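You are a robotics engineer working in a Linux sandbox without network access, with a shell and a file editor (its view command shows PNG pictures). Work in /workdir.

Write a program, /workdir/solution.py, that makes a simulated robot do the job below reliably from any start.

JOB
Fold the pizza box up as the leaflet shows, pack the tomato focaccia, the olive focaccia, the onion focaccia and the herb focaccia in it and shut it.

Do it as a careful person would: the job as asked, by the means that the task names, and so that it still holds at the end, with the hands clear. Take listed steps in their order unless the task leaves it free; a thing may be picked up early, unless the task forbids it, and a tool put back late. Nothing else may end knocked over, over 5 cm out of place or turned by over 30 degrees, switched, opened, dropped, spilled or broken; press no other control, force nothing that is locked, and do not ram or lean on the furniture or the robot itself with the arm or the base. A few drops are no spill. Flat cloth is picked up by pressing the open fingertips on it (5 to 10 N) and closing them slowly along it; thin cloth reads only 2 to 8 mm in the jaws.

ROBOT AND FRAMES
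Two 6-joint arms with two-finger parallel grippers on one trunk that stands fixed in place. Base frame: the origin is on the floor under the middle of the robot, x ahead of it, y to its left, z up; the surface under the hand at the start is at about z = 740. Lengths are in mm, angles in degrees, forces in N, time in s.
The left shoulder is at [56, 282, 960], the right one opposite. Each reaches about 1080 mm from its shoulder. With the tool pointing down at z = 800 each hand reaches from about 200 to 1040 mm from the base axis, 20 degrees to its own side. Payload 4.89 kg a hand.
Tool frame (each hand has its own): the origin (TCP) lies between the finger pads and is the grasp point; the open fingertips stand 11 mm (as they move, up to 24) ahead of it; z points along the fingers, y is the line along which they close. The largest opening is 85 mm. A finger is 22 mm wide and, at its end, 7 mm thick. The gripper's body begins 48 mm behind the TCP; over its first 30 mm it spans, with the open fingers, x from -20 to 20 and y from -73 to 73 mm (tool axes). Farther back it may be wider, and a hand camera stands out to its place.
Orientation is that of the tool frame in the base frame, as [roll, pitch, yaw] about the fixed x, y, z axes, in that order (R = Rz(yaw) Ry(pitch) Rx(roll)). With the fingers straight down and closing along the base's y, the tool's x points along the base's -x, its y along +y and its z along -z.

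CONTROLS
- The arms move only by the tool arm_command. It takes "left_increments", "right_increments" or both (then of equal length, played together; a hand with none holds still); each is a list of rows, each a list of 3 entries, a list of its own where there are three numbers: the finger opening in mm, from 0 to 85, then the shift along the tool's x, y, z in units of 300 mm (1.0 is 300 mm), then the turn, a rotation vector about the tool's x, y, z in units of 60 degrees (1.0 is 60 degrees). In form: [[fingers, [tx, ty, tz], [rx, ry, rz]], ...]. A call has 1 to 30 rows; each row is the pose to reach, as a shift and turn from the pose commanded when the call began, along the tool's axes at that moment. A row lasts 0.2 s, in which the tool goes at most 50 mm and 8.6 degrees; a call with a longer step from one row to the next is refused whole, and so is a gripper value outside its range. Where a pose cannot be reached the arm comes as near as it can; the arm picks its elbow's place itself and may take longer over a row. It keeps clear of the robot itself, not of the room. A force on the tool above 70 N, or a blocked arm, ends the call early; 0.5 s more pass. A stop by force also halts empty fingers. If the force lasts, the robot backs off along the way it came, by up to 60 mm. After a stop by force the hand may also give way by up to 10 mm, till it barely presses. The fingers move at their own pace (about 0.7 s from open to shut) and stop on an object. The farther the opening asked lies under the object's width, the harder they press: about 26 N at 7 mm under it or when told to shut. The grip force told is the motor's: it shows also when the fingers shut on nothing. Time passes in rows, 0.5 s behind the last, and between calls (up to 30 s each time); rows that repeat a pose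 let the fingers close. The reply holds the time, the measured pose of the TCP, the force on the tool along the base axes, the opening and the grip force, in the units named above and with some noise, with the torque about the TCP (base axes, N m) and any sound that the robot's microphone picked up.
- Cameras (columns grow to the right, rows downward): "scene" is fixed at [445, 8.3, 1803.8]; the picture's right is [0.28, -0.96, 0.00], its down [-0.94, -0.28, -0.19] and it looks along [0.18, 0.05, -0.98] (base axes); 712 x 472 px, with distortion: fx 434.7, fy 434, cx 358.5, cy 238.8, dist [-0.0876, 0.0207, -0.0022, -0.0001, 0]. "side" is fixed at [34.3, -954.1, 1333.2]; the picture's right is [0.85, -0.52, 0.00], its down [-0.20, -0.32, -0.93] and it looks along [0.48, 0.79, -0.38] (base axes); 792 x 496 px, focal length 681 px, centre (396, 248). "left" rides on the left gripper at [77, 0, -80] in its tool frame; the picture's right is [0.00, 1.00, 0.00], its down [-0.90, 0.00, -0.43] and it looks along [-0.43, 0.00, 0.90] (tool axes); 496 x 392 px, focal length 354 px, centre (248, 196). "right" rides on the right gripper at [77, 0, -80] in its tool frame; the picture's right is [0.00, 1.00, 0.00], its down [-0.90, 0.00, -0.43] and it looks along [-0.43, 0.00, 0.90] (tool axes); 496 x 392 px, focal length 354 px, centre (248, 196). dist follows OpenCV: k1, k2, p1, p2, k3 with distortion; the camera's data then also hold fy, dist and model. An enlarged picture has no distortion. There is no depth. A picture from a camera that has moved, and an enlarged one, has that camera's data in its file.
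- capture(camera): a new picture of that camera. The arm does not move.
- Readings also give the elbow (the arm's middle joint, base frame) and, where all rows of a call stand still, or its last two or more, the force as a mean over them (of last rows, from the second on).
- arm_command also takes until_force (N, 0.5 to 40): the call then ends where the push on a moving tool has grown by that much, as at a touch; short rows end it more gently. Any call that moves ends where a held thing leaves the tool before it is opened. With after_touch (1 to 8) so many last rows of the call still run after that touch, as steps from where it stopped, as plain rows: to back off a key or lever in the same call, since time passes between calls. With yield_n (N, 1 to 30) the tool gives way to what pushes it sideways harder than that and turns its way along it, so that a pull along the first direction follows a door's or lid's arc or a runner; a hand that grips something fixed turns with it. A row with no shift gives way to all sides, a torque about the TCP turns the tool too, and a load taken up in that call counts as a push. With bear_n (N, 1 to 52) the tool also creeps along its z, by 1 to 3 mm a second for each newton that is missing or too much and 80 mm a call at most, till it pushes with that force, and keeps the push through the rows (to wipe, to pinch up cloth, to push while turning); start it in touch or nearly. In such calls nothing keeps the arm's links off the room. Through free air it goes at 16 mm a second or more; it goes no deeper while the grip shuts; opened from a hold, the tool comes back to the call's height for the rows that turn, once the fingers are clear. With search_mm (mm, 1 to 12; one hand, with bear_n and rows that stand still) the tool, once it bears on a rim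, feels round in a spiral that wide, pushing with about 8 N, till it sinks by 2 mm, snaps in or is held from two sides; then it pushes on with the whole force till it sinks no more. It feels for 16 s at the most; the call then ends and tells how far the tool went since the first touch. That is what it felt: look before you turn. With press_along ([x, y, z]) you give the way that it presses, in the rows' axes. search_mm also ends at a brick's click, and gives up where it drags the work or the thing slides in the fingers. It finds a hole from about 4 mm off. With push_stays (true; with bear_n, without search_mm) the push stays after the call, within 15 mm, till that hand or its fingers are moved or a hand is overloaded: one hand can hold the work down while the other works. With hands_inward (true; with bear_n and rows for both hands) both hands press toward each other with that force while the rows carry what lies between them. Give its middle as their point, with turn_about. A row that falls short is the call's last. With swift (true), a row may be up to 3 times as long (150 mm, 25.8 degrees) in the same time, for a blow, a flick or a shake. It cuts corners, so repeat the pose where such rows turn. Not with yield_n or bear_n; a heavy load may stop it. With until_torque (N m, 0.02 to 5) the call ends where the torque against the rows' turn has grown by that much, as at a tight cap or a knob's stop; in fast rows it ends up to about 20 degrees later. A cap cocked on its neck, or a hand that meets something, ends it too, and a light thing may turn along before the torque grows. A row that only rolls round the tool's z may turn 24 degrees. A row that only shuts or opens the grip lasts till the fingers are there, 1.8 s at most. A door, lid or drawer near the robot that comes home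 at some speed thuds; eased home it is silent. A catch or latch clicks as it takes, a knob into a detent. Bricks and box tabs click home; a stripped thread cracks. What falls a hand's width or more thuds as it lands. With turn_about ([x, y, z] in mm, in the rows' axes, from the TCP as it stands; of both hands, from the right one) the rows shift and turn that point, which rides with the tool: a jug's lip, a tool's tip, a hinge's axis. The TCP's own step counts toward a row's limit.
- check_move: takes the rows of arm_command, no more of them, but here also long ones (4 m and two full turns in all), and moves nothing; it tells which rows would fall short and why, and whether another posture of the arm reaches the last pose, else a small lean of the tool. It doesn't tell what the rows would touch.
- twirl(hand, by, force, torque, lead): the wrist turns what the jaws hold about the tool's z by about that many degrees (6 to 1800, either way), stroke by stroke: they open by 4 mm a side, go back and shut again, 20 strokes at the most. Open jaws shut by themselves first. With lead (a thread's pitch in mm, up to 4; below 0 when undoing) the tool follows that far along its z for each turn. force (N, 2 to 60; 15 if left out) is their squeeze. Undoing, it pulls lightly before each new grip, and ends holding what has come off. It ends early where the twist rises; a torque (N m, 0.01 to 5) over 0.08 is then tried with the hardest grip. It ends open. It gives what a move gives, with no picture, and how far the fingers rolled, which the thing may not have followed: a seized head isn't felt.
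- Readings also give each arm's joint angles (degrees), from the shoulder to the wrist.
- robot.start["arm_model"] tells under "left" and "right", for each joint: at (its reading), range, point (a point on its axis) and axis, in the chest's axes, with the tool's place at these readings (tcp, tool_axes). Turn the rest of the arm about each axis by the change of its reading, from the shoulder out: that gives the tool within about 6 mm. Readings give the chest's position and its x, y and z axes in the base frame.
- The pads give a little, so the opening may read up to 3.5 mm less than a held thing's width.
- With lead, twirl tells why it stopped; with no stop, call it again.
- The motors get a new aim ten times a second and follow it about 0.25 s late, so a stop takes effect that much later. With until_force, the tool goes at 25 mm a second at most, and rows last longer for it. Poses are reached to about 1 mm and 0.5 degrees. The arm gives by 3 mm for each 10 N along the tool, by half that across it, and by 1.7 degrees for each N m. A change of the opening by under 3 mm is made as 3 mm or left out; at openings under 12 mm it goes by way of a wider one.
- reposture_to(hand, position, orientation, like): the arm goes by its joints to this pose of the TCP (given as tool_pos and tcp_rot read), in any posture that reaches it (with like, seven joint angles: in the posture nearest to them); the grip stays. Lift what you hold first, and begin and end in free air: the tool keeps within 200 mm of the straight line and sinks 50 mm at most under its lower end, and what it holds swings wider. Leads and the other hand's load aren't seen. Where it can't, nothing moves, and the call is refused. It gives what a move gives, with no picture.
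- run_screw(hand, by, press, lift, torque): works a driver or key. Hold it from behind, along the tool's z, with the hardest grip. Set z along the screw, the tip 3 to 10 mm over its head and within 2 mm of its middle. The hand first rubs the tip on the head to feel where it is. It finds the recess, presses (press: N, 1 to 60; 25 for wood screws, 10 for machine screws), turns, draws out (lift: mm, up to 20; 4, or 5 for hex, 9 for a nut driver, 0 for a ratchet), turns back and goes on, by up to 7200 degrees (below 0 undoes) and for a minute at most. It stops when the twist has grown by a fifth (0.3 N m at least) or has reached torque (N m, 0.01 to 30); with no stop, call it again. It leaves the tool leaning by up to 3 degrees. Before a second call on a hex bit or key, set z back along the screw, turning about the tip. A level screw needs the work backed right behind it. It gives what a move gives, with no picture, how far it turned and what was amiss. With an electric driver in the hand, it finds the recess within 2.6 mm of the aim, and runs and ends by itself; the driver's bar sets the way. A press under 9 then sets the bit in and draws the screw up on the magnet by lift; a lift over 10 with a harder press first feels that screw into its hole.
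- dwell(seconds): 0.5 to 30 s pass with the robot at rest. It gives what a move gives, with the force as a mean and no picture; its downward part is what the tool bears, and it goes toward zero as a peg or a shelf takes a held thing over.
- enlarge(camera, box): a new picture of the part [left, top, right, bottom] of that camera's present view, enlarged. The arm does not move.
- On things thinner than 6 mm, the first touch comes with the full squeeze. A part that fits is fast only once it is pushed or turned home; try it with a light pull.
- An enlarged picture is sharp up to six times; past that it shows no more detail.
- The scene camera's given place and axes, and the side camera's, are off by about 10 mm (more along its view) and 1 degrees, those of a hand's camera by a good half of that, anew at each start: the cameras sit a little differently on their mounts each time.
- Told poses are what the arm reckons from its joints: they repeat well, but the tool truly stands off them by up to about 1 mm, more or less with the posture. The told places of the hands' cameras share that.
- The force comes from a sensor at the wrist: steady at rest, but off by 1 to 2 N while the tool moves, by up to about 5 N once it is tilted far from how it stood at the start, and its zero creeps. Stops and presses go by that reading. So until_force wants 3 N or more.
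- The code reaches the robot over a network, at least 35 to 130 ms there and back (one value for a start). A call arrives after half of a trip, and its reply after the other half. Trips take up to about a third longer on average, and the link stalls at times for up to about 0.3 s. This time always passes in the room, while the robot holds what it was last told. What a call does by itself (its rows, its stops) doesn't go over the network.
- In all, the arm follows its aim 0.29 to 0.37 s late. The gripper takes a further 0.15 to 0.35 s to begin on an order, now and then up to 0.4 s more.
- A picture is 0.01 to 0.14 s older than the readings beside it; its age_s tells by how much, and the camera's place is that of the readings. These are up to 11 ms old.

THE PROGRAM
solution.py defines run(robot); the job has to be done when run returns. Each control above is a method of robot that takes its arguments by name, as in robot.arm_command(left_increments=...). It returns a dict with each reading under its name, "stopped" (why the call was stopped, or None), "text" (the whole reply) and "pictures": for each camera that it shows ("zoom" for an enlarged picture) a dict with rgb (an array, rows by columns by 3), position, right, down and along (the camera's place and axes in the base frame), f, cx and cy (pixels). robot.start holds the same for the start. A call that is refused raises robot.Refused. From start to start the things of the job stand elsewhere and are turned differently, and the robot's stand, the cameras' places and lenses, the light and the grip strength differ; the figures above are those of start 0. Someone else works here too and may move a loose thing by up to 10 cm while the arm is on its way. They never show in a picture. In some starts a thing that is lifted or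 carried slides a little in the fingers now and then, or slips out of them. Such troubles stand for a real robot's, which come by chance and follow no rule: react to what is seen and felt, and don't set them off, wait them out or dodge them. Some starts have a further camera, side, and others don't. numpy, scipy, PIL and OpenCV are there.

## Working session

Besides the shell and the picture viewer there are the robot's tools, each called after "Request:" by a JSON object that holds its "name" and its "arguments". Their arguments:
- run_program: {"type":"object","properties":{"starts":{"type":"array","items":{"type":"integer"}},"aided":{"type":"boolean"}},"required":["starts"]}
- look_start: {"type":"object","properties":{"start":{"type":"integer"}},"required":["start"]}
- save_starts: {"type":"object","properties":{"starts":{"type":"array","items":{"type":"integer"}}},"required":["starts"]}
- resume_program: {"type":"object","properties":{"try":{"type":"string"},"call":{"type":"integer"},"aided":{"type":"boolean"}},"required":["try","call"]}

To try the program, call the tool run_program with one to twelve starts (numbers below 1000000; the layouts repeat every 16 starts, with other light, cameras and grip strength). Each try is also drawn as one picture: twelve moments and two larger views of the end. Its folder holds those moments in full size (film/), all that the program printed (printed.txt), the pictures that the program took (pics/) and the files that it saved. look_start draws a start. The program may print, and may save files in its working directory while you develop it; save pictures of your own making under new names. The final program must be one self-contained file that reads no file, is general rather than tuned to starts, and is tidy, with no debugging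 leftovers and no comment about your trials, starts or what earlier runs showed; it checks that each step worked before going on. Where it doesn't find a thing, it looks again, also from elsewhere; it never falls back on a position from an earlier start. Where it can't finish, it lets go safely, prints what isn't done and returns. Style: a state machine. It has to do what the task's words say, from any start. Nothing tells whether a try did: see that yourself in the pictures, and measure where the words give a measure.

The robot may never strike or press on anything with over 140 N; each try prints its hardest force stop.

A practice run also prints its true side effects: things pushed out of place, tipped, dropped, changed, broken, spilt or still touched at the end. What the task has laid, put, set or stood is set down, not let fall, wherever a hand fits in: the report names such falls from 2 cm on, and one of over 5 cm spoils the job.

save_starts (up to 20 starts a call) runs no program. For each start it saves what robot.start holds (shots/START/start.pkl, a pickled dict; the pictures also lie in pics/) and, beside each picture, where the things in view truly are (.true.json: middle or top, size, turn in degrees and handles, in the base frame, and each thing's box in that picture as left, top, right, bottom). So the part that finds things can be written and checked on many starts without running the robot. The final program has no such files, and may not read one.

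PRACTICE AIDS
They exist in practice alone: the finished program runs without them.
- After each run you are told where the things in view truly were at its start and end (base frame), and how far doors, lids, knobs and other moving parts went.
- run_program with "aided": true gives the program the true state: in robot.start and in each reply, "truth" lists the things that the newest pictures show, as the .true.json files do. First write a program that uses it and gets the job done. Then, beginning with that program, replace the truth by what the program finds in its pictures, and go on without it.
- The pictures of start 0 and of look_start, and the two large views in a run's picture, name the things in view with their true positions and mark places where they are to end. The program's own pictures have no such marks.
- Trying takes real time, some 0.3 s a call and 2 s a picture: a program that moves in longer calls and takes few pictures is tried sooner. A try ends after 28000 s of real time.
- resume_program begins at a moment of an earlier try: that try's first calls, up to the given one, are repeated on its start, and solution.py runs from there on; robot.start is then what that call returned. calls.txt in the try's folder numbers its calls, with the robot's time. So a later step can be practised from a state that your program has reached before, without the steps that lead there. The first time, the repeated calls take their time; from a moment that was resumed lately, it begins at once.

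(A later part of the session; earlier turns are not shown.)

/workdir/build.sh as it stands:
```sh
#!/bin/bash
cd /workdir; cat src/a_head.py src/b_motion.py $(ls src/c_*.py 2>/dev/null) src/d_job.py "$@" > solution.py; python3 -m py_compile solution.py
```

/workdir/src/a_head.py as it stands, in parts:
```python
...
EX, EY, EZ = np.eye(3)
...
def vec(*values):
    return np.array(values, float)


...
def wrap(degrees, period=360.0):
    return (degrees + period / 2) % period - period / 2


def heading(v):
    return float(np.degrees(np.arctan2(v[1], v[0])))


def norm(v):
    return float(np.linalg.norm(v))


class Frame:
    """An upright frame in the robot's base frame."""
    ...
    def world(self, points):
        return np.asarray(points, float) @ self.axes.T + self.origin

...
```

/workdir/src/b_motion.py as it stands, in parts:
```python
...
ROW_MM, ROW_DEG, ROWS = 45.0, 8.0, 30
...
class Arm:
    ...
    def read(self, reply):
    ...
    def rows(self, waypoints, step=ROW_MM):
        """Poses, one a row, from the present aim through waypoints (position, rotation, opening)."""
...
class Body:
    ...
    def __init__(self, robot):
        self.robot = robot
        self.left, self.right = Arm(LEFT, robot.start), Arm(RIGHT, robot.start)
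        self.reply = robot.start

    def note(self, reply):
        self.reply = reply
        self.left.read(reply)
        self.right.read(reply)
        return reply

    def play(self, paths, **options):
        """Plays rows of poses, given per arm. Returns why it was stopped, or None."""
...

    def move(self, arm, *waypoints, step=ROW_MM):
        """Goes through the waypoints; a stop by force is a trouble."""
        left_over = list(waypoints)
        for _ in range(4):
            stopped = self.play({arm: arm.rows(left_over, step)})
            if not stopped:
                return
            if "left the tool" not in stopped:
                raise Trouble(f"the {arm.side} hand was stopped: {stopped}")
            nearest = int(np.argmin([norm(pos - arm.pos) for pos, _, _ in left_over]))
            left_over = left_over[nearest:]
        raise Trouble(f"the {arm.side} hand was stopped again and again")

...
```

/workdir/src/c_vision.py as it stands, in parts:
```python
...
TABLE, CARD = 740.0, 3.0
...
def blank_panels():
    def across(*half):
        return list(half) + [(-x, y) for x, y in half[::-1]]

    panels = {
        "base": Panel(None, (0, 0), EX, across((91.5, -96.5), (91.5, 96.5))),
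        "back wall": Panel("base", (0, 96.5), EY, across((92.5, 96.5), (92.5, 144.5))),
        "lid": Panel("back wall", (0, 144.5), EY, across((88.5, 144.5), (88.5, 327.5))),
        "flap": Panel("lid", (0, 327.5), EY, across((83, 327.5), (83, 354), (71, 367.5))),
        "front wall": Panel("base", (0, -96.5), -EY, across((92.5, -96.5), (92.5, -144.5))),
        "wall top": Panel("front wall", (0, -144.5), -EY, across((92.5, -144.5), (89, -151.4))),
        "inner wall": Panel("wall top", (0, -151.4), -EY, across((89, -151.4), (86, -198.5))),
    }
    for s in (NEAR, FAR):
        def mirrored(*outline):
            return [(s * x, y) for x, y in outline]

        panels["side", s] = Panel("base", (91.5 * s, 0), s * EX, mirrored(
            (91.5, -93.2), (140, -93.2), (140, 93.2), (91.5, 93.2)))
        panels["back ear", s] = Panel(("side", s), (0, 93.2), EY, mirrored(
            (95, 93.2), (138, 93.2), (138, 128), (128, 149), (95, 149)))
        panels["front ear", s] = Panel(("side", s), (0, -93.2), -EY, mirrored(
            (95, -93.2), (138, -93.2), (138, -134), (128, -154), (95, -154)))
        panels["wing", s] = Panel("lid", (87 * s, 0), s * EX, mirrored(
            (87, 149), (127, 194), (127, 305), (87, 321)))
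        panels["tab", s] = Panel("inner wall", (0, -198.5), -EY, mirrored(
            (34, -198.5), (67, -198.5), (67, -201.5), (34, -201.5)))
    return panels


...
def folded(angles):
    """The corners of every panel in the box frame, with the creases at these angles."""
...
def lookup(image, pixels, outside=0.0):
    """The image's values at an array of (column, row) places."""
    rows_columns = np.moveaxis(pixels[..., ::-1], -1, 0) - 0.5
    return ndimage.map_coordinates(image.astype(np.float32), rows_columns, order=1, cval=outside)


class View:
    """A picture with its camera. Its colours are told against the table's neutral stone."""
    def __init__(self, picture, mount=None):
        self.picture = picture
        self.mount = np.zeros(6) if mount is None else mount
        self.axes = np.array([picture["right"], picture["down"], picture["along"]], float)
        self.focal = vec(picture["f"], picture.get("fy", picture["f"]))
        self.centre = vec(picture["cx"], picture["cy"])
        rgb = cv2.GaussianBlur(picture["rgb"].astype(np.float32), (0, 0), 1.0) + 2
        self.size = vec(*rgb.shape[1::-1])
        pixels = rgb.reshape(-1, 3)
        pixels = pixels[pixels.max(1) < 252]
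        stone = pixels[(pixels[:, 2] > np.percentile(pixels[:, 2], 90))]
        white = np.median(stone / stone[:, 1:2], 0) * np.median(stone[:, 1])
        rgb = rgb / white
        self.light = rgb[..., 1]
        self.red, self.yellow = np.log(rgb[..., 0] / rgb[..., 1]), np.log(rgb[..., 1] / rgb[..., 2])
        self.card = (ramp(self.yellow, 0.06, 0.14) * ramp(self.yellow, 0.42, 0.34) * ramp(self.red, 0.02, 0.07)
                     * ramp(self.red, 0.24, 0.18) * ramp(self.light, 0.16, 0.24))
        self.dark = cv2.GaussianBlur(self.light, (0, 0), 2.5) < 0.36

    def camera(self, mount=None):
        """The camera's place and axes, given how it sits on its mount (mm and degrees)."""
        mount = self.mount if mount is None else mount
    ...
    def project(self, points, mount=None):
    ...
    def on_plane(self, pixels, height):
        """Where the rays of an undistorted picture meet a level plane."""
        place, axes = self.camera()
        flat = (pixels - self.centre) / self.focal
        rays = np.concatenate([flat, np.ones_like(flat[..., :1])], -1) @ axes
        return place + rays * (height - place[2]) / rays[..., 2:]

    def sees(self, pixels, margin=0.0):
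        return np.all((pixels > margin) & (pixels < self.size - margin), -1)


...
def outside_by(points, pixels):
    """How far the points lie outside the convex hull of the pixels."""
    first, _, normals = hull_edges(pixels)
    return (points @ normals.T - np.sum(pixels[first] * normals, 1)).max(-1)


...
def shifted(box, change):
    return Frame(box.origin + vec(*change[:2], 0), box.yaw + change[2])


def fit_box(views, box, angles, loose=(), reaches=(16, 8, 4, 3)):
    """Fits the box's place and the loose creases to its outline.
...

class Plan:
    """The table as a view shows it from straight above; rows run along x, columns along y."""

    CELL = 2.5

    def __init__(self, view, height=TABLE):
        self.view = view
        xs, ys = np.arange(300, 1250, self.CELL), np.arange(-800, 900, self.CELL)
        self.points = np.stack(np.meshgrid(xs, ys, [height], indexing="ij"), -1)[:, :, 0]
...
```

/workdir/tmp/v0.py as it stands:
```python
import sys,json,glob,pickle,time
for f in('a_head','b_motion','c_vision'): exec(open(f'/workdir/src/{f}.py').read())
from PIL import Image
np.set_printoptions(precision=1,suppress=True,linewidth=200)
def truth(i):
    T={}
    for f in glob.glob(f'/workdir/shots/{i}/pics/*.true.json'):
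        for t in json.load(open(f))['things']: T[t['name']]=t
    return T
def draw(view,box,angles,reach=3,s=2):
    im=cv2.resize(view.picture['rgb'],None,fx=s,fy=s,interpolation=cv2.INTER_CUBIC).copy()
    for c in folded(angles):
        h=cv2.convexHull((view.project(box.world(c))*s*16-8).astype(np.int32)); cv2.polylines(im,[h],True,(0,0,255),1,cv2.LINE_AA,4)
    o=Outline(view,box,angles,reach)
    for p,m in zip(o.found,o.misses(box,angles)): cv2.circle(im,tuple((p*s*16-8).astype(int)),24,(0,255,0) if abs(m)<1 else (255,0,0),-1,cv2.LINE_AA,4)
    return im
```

View /workdir/tmp/m.png

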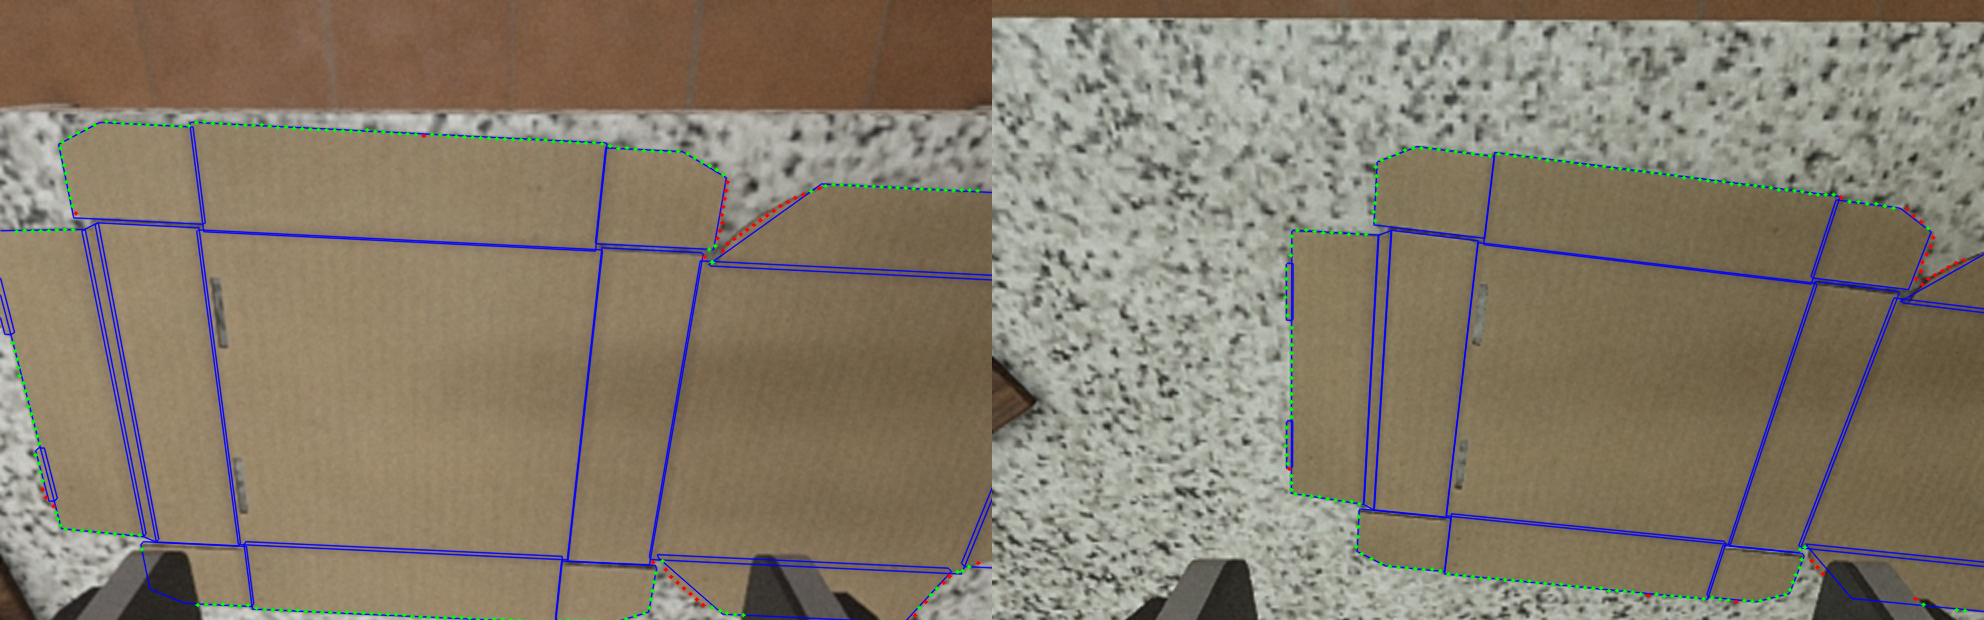

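```bash
cd /workdir && cp -r src src_bak2 && python3 - <<'EOF'
import re
p='src/c_vision.py'; s=open(p).read()
s=s.replace("(138, 128), (128, 149), (95, 149)","(138, 129), (128, 150), (95, 150)").replace("(87, 149), (127, 194), (127, 305), (87, 321)","(87, 149), (111.5, 171.5), (127, 194), (127, 305.5), (87, 322)")
s=s[:s.index("class Plan:")]
s+='''def grid(*axes):
    return np.stack(np.meshgrid(*axes, indexing="ij"), -1).reshape(-1, len(axes))


def search_box(view, around, angles, span, swing):
    """Searches a view for the box, within span and swing of a frame.
    Tells the best frame, its score from 0 to 1, and the score of the given frame."""
    bodies = folded(angles)
    inner = np.vstack([0.75 * corners + 0.25 * corners.mean(0) for corners in bodies])[::2]
    floor = grid(np.arange(-180, 181, 20.0), np.arange(-240, 421, 20.0))
    gap = np.min([outside_by(floor, corners[:, :2]) for corners in bodies], 0)
    inner = np.vstack([inner, np.pad(floor[gap < -4][::3], ((0, 0), (0, 1)))])
    outer = np.pad(floor[(gap > 10) & (gap < 40)], ((0, 0), (0, 1)))
    card = cv2.GaussianBlur(view.card, (0, 0), 2)

    def scores(frame, shifts):
        means = [lookup(card, view.project(frame.world(points) + shifts[:, None])).mean(1) for points in (inner, outer)]
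        return means[0] - means[1]

    best = -1.0, around
    for far, step, wide, tick in ((span, 20.0, swing, 5.0), (16, 4.0, 4.5, 1.5)):
        shifts, middle = grid(*[np.arange(-far, far + 1, step)] * 2, [0.0]), best[1]
        for yaw in np.arange(-wide, wide + 0.1, tick):
            row = scores(shifted(middle, (0, 0, yaw)), shifts)
            if row.max() > best[0]:
                best = float(row.max()), shifted(middle, (*shifts[row.argmax(), :2], yaw))
    return best[1], best[0], float(scores(around, np.zeros((1, 3)))[0])


def guess_angle(view, box, angles, name):
    """The crease's angle at which the box covers the card in view best."""
    weight = np.where(view.dark, 0, view.card - 0.5)

    def score(angle):
        cover = np.zeros(weight.shape, np.uint8)
        for corners in folded({**angles, name: angle}):
            cv2.fillConvexPoly(cover, cv2.convexHull(view.project(box.world(corners)).astype(np.int32)), 1)
        return weight[cover > 0].sum() - 1.0 * abs(angle - angles.get(name, 0.0))

    return float(max(range(0, 121, 4), key=score))


def find_edge(view, box):
    """The x of the table's near edge in front of the box, where speckled stone meets the floor."""
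    grain = cv2.blur(np.abs(view.light - cv2.GaussianBlur(view.light, (0, 0), 2)), (5, 5))
    stone = (np.abs(view.red) < 0.08) & (np.abs(view.yellow) < 0.1) & ~view.dark & (grain > 0.012)
    table = stone - 1.0 * (view.red > 0.2)
    xs, ys = box.origin[0] + np.arange(-420, -20, 2.5), np.arange(-480, 480, 4.0)
    best = 0.0, None
    for slope in np.arange(-0.04, 0.041, 0.008):
        points = grid(xs, ys, [TABLE])
        points += np.outer(points[:, 1], slope * EX) + box.origin[1] * EY
        level = lookup(table, view.project(points)).reshape(len(xs), -1).mean(1)
        rise = np.convolve(level, np.r_[np.ones(8), -np.ones(8)] / 8, "valid")
        if rise.max() > max(best[0], 0.5):
            best = rise.max(), float(xs[rise.argmax() + 8] - 1.25)
    return best[1]


def blobs_on_table(view, mask, height, edge):
    """The patches of a picture's mask over the table, each as points at that height."""
    xs, ys = np.arange(edge + 15, edge + 650, 3.0), np.arange(-750, 750, 3.0)
    points = grid(xs, ys, [height]).reshape(len(xs), len(ys), 3)
    patches = ndimage.binary_closing(lookup(mask, view.project(points)) > 0.5, iterations=2)
    labels, count = ndimage.label(ndimage.binary_opening(patches, iterations=2))
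    return [points[labels == k] for k in range(1, count + 1)]


# ---------------------------------------------------------------------------- the focaccia

KINDS = ("tomato", "olive", "onion", "herb")
PIECE = vec(68.0, 48.0, 21.0)
BOARD = 10.0


def topping(red, yellow, light):
    """The kind of topping that has this colour, if any."""
    if red < -0.1:
        return "herb"
    if red > 0.25 and yellow < 0.0:
        return "onion"
    if red > 0.55:
        return "tomato"
    return "olive" if light < 0.36 and red < 0.25 else None


def find_pieces(view, foot):
    """The frames of the pieces in a hand's view by their kinds, if they lie at that height.
    A piece that shows no topping is listed under None."""
    bread = ndimage.binary_opening(view.bread, iterations=1)
    whole = ndimage.binary_fill_holes(ndimage.binary_closing(bread, iterations=2))
    patches, count = ndimage.label(whole)
    spots, spot_count = ndimage.label(ndimage.binary_erosion(whole & ~bread))
    toppings = {}
    for k in range(1, spot_count + 1):
        spot = spots == k
        kind = topping(*(np.median(image[spot]) for image in (view.red, view.yellow, view.light)))
        if kind and spot.sum() > 5:
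            place = view.on_plane(np.argwhere(spot).mean(0)[::-1] + 0.5, foot + PIECE[2])
            toppings.setdefault(kind, []).append((patches[spot][0], place))
    pieces = {}
    for kind, marks in toppings.items():
        places = np.array([place for _, place in marks])
        places = places[np.linalg.norm(places - np.median(places, 0), axis=1) < 45]
        if len(places) >= 3:
            middle = places.mean(0)
            pieces[kind] = Frame((*middle[:2], foot), heading(np.linalg.svd(places - middle)[2][0]))
    for k in range(1, count + 1):
        pixels = np.argwhere(patches == k)[:, ::-1] + 0.5
        kinds = [kind for kind in pieces if sum(patch == k for patch, _ in toppings[kind]) >= 3]
        middle, size, yaw = cv2.minAreaRect(view.on_plane(pixels, foot + PIECE[2] / 2)[:, :2].astype(np.float32))
        if len(kinds) < 2 and view.sees(pixels, 2).all() and 60 < max(size) < 90 and 42 < min(size) < 68:
            pieces[kinds[0] if kinds else None] = Frame((*middle, foot), yaw + 90 * (size[1] > size[0]))
    return pieces


def on_board(view, piece):
    """Whether the dark board shows around the piece."""
    ring = grid(np.linspace(-46, 46, 9), np.linspace(-36, 36, 7), [0.0])
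    ring = ring[np.max(np.abs(ring[:, :2]) / vec(46, 36), 1) > 0.99]
    return lookup(view.board, view.project(piece.world(ring))).mean() > 0.2
'''
s=s.replace('''        self.dark = cv2.GaussianBlur(self.light, (0, 0), 2.5) < 0.36
''','''        self.dark = cv2.GaussianBlur(self.light, (0, 0), 2.5) < 0.36
        self.bread = (self.yellow > 0.33) & (self.red > 0.03) & (self.red < 0.45) & (self.light > 0.36)
        self.board = (self.red > 0.16) & (self.light < 0.5) & ~self.bread
''')
open(p,'w').write(s)
p='src/b_motion.py'; s=open(p).read()
s=s.replace("        self.reply = robot.start\n","        self.clicks = 0\n").replace("        self.reply = reply\n","        self.clicks += str(reply.get(\"heard\")).count(\"click\")\n")
s=s.replace('''    def move(self, arm, *waypoints, step=ROW_MM):
        """Goes through the waypoints; a stop by force is a trouble."""''','''    def move(self, arm, *waypoints, step=ROW_MM, **options):
        """Goes through the waypoints; a stop by force is a trouble."""''').replace("stopped = self.play({arm: arm.rows(left_over, step)})","stopped = self.play({arm: arm.rows(left_over, step)}, **options)")
open(p,'w').write(s)
EOF
cat > tmp/v1.py <<'EOF'
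exec(open('/workdir/tmp/v0.py').read())
ims=[]
for i in range(16):
    T=truth(i); st=pickle.load(open(f'shots/{i}/start.pkl','rb')); t0=time.time()
    v=View(st['pictures']['scene']); b,s,_=search_box(v,Frame((750,130,740),0),{},340,40); t1=time.time(); e=find_edge(v,b)
    b2,_,n,sh=fit_box([v],b,{},reaches=(4,2))
    tb=T['pizza box']; off=b2.origin-[*tb['centre'][:2],740]
    B=blobs_on_table(v,v.bread,761,e); Bo=blobs_on_table(v,v.bread|v.board,750,e)
    print(i,'err',off[:2],round(b2.yaw-tb['yaw'],1),'coarse',b.origin[:2]-b2.origin[:2],round(s,2),'edge',round(e-off[0]),round(t1-t0,1),round(time.time()-t1,1),[(len(q)*9,*(q.mean(0)-off)[:2].astype(int).tolist()) for q in B],'|',[(len(q)*9,*(q.mean(0)-off)[:2].astype(int).tolist()) for q in Bo])
EOF
python3 tmp/v1.py
cat > tmp/v3.py <<'EOF'
exec(open('/workdir/tmp/v0.py').read())
for i in range(16):
    T=truth(i); st=pickle.load(open(f'shots/{i}/start.pkl','rb'))
    v=View(st['pictures']['right']); P=find_pieces(v,750)
    print(i,[(k,(p.origin[:2]-T[k+' focaccia']['centre'][:2]),round(wrap(p.yaw-T[k+' focaccia']['yaw'],180)),bool(on_board(v,p))) if k else (k,p.origin) for k,p in P.items()])
EOF
python3 tmp/v3.py
```

```text
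0 err [0.7 7.4] 0.3 coarse [-1.7  4.6] 0.87 edge 478 0.7 0.1 [(21879, 577, -564), (3906, 592, -264), (1989, 626, -667), (3951, 666, -228), (3825, 744, -208), (3357, 816, -168), (2403, 952, -10), (1620, 998, 196), (1836, 1046, -74)] | [(31257, 592, -586), (37350, 704, -215), (27765, 858, -631), (2466, 957, -10), (2988, 996, 197), (1818, 1052, -74)]
1 err [-0.9 -1.8] -0.2 coarse [-2.1  4.8] 0.93 edge 478 0.7 0.1 [(612, 514, -624), (3051, 518, -532), (495, 626, -508), (8235, 727, -527), (2718, 833, -118), (3699, 864, -196), (3879, 877, -276), (3870, 908, -350), (1062, 906, 217)] | [(1143, 518, -628), (6012, 530, -547), (963, 586, -638), (55881, 786, -626), (36936, 864, -234), (1251, 917, 216), (117, 930, 451)]
2 err [ -2.9 -12.3] 0.3 coarse [-0.1  4.3] 0.9 edge 631 0.7 0.1 [(1089, 777, -349), (2637, 804, -283), (117, 834, -188), (3078, 877, -140), (261, 857, -200), (189, 875, -210), (3879, 916, -653), (486, 925, -516), (558, 977, -587), (117, 978, -656), (7434, 1030, -492)] | [(130815, 921, -587), (27702, 826, -242)]
3 err [-4.2 -2.7] -0.2 coarse [0.2 4.7] 0.96 edge 579 0.6 0.1 [(306, 614, -573), (117, 620, -657), (7254, 729, -620), (495, 662, -597), (2592, 742, -221), (117, 740, -261), (2925, 819, -584), (3744, 823, -225), (3726, 904, -237), (3762, 986, -232)] | [(48348, 801, -615), (37404, 861, -228)]
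4 err [-6.3 31.6] 0.7 coarse [-3.7  9.4] 0.97 edge 622 0.7 0.1 [(234, 677, -505), (10899, 767, -521), (3672, 817, -113), (3771, 879, -167), (801, 898, -465), (3807, 928, -232), (2322, 981, -285), (477, 1020, -277)] | [(61596, 869, -535), (37548, 899, -195)]
5 err [-11.6  16.8] 0.1 coarse [-2.4  7.2] 0.97 edge 576 0.8 0.1 [(2988, 922, -389), (3573, 957, -316), (3573, 1007, -252), (585, 999, -614), (504, 1003, -585), (3582, 1043, -179), (738, 1065, -592)] | [(198, 628, -628), (2529, 673, -578), (78498, 941, -660), (36954, 982, -281), (387, 1146, -564)]
6 err [ 8.1 -5.3] 0.1 coarse [-1.1  2.3] 0.77 edge 477 0.7 0.1 [(9081, 736, -679), (2997, 769, -154), (3672, 787, -233), (3627, 791, -314), (3699, 811, -392)] | [(69975, 723, -609), (35901, 783, -274)]
7 err [ 5.5 29.9] -0.8 coarse [3.5 6.1] 0.97 edge 578 0.6 0.1 [(162, 651, -635), (6822, 724, -697), (576, 683, -659), (2322, 728, -761), (2682, 778, -280), (162, 771, -247), (7839, 847, -631), (3681, 850, -315), (216, 825, -575), (117, 847, -569), (3708, 915, -364), (3879, 989, -398)] | [(77940, 811, -660), (37143, 880, -338)]
8 err [ -8.5 -10.3] 1.0 coarse [1.5 6.3] 0.97 edge 627 0.7 0.1 [(1503, 672, -706), (6489, 776, -685), (477, 711, -654), (3807, 871, -260), (4203, 887, -643), (3861, 903, -338), (3762, 916, -421), (1674, 943, -485), (306, 923, -519), (882, 967, -510)] | [(47214, 843, -676), (38997, 906, -378), (459, 1049, -620)]
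9 err [ -9.1 -20.7] 0.2 coarse [2.1 1.7] 0.92 edge 529 0.7 0.1 [(162, 560, -717), (918, 622, -717), (3357, 704, -157), (4167, 829, -716), (243, 729, -212), (297, 746, -242), (999, 766, -202), (5751, 801, -613), (3528, 789, -292), (7416, 828, -507), (999, 779, -477), (2745, 838, -352), (207, 855, -636), (1710, 903, -611), (2187, 904, -502), (3159, 1078, -716)] | [(29448, 773, -248), (88434, 904, -572), (666, 691, 486), (117, 802, -399), (261, 1133, -716)]
10 err [-9.9  7. ] -0.4 coarse [-0.1  6. ] 0.98 edge 574 0.6 0.1 [(423, 666, -535), (1728, 690, -483), (162, 689, -528), (117, 717, -537), (252, 751, -541), (1224, 766, -481), (3861, 954, -99), (3870, 976, -180), (3897, 980, -262), (2889, 996, -339), (324, 1033, -345), (657, 1196, -743)] | [(117, 600, -564), (729, 604, -530), (117, 600, -495), (78318, 853, -581), (38403, 970, -216), (5220, 1081, -741), (450, 1038, 337), (189, 1054, 376)]
11 err [8.4 7.4] 0.3 coarse [-0.4  2.6] 0.92 edge 630 0.8 0.1 [(1323, 728, -234), (711, 727, -198), (162, 822, -242), (117, 825, -223), (117, 825, -202), (3375, 885, -250), (117, 891, -673), (423, 903, -580), (1746, 969, -268), (117, 951, -226), (5490, 1005, -542), (333, 977, -226)] | [(115587, 914, -635), (27729, 870, -242), (117, 1146, -508), (117, 1266, -736)]
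12 err [-8.  -2.6] -0.6 coarse [2.  3.6] 0.95 edge 578 0.7 0.1 [(3123, 797, -434), (1809, 801, -511), (3141, 814, -274), (162, 801, -358), (558, 824, -338), (117, 841, -360), (270, 854, -718), (162, 925, -649)] | [(30438, 784, -680), (32220, 804, -396), (162, 801, -361)]
13 err [ 8.9 11.4] -0.7 coarse [-0.9  2.6] 0.96 edge 627 0.7 0.1 [(21159, 698, -557), (18855, 987, -724), (162, 703, -749), (3087, 744, -172), (216, 775, -491), (117, 777, -749), (405, 786, -453), (3924, 825, -180), (3996, 904, -203), (3735, 984, -208), (117, 993, -749), (243, 1089, 481)] | [(98064, 859, -574), (22464, 987, -727), (36441, 860, -186), (117, 1071, 450), (918, 1088, 479)]
14 err [4.5 4.4] -0.8 coarse [-1.5  3.6] 0.93 edge 630 0.7 0.1 [(3276, 815, -135), (2763, 849, -208), (702, 828, -645), (3447, 862, -289), (3150, 892, -363), (3906, 913, -622), (1269, 982, -603)] | [(66852, 923, -614), (34839, 851, -250)]
15 err [ -9.  -18.1] -0.5 coarse [0.  2.1] 0.87 edge 636 0.6 0.1 [(3123, 923, -162), (3177, 928, -323), (2223, 935, -402), (324, 920, -248), (162, 919, -227), (684, 949, -231), (882, 953, -671), (117, 945, -260), (162, 967, -418)] | [(44712, 858, -643), (540, 756, -597), (31707, 931, -285), (162, 919, -250)]Traceback (most recent call last):
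  File "/workdir/tmp/v3.py", line 4, in <module>
    v=View(st['pictures']['right']); P=find_pieces(v,750)
                                       ~~~~~~~~~~~^^^^^^^
  File "<string>", line 336, in find_pieces
KeyError: None
```

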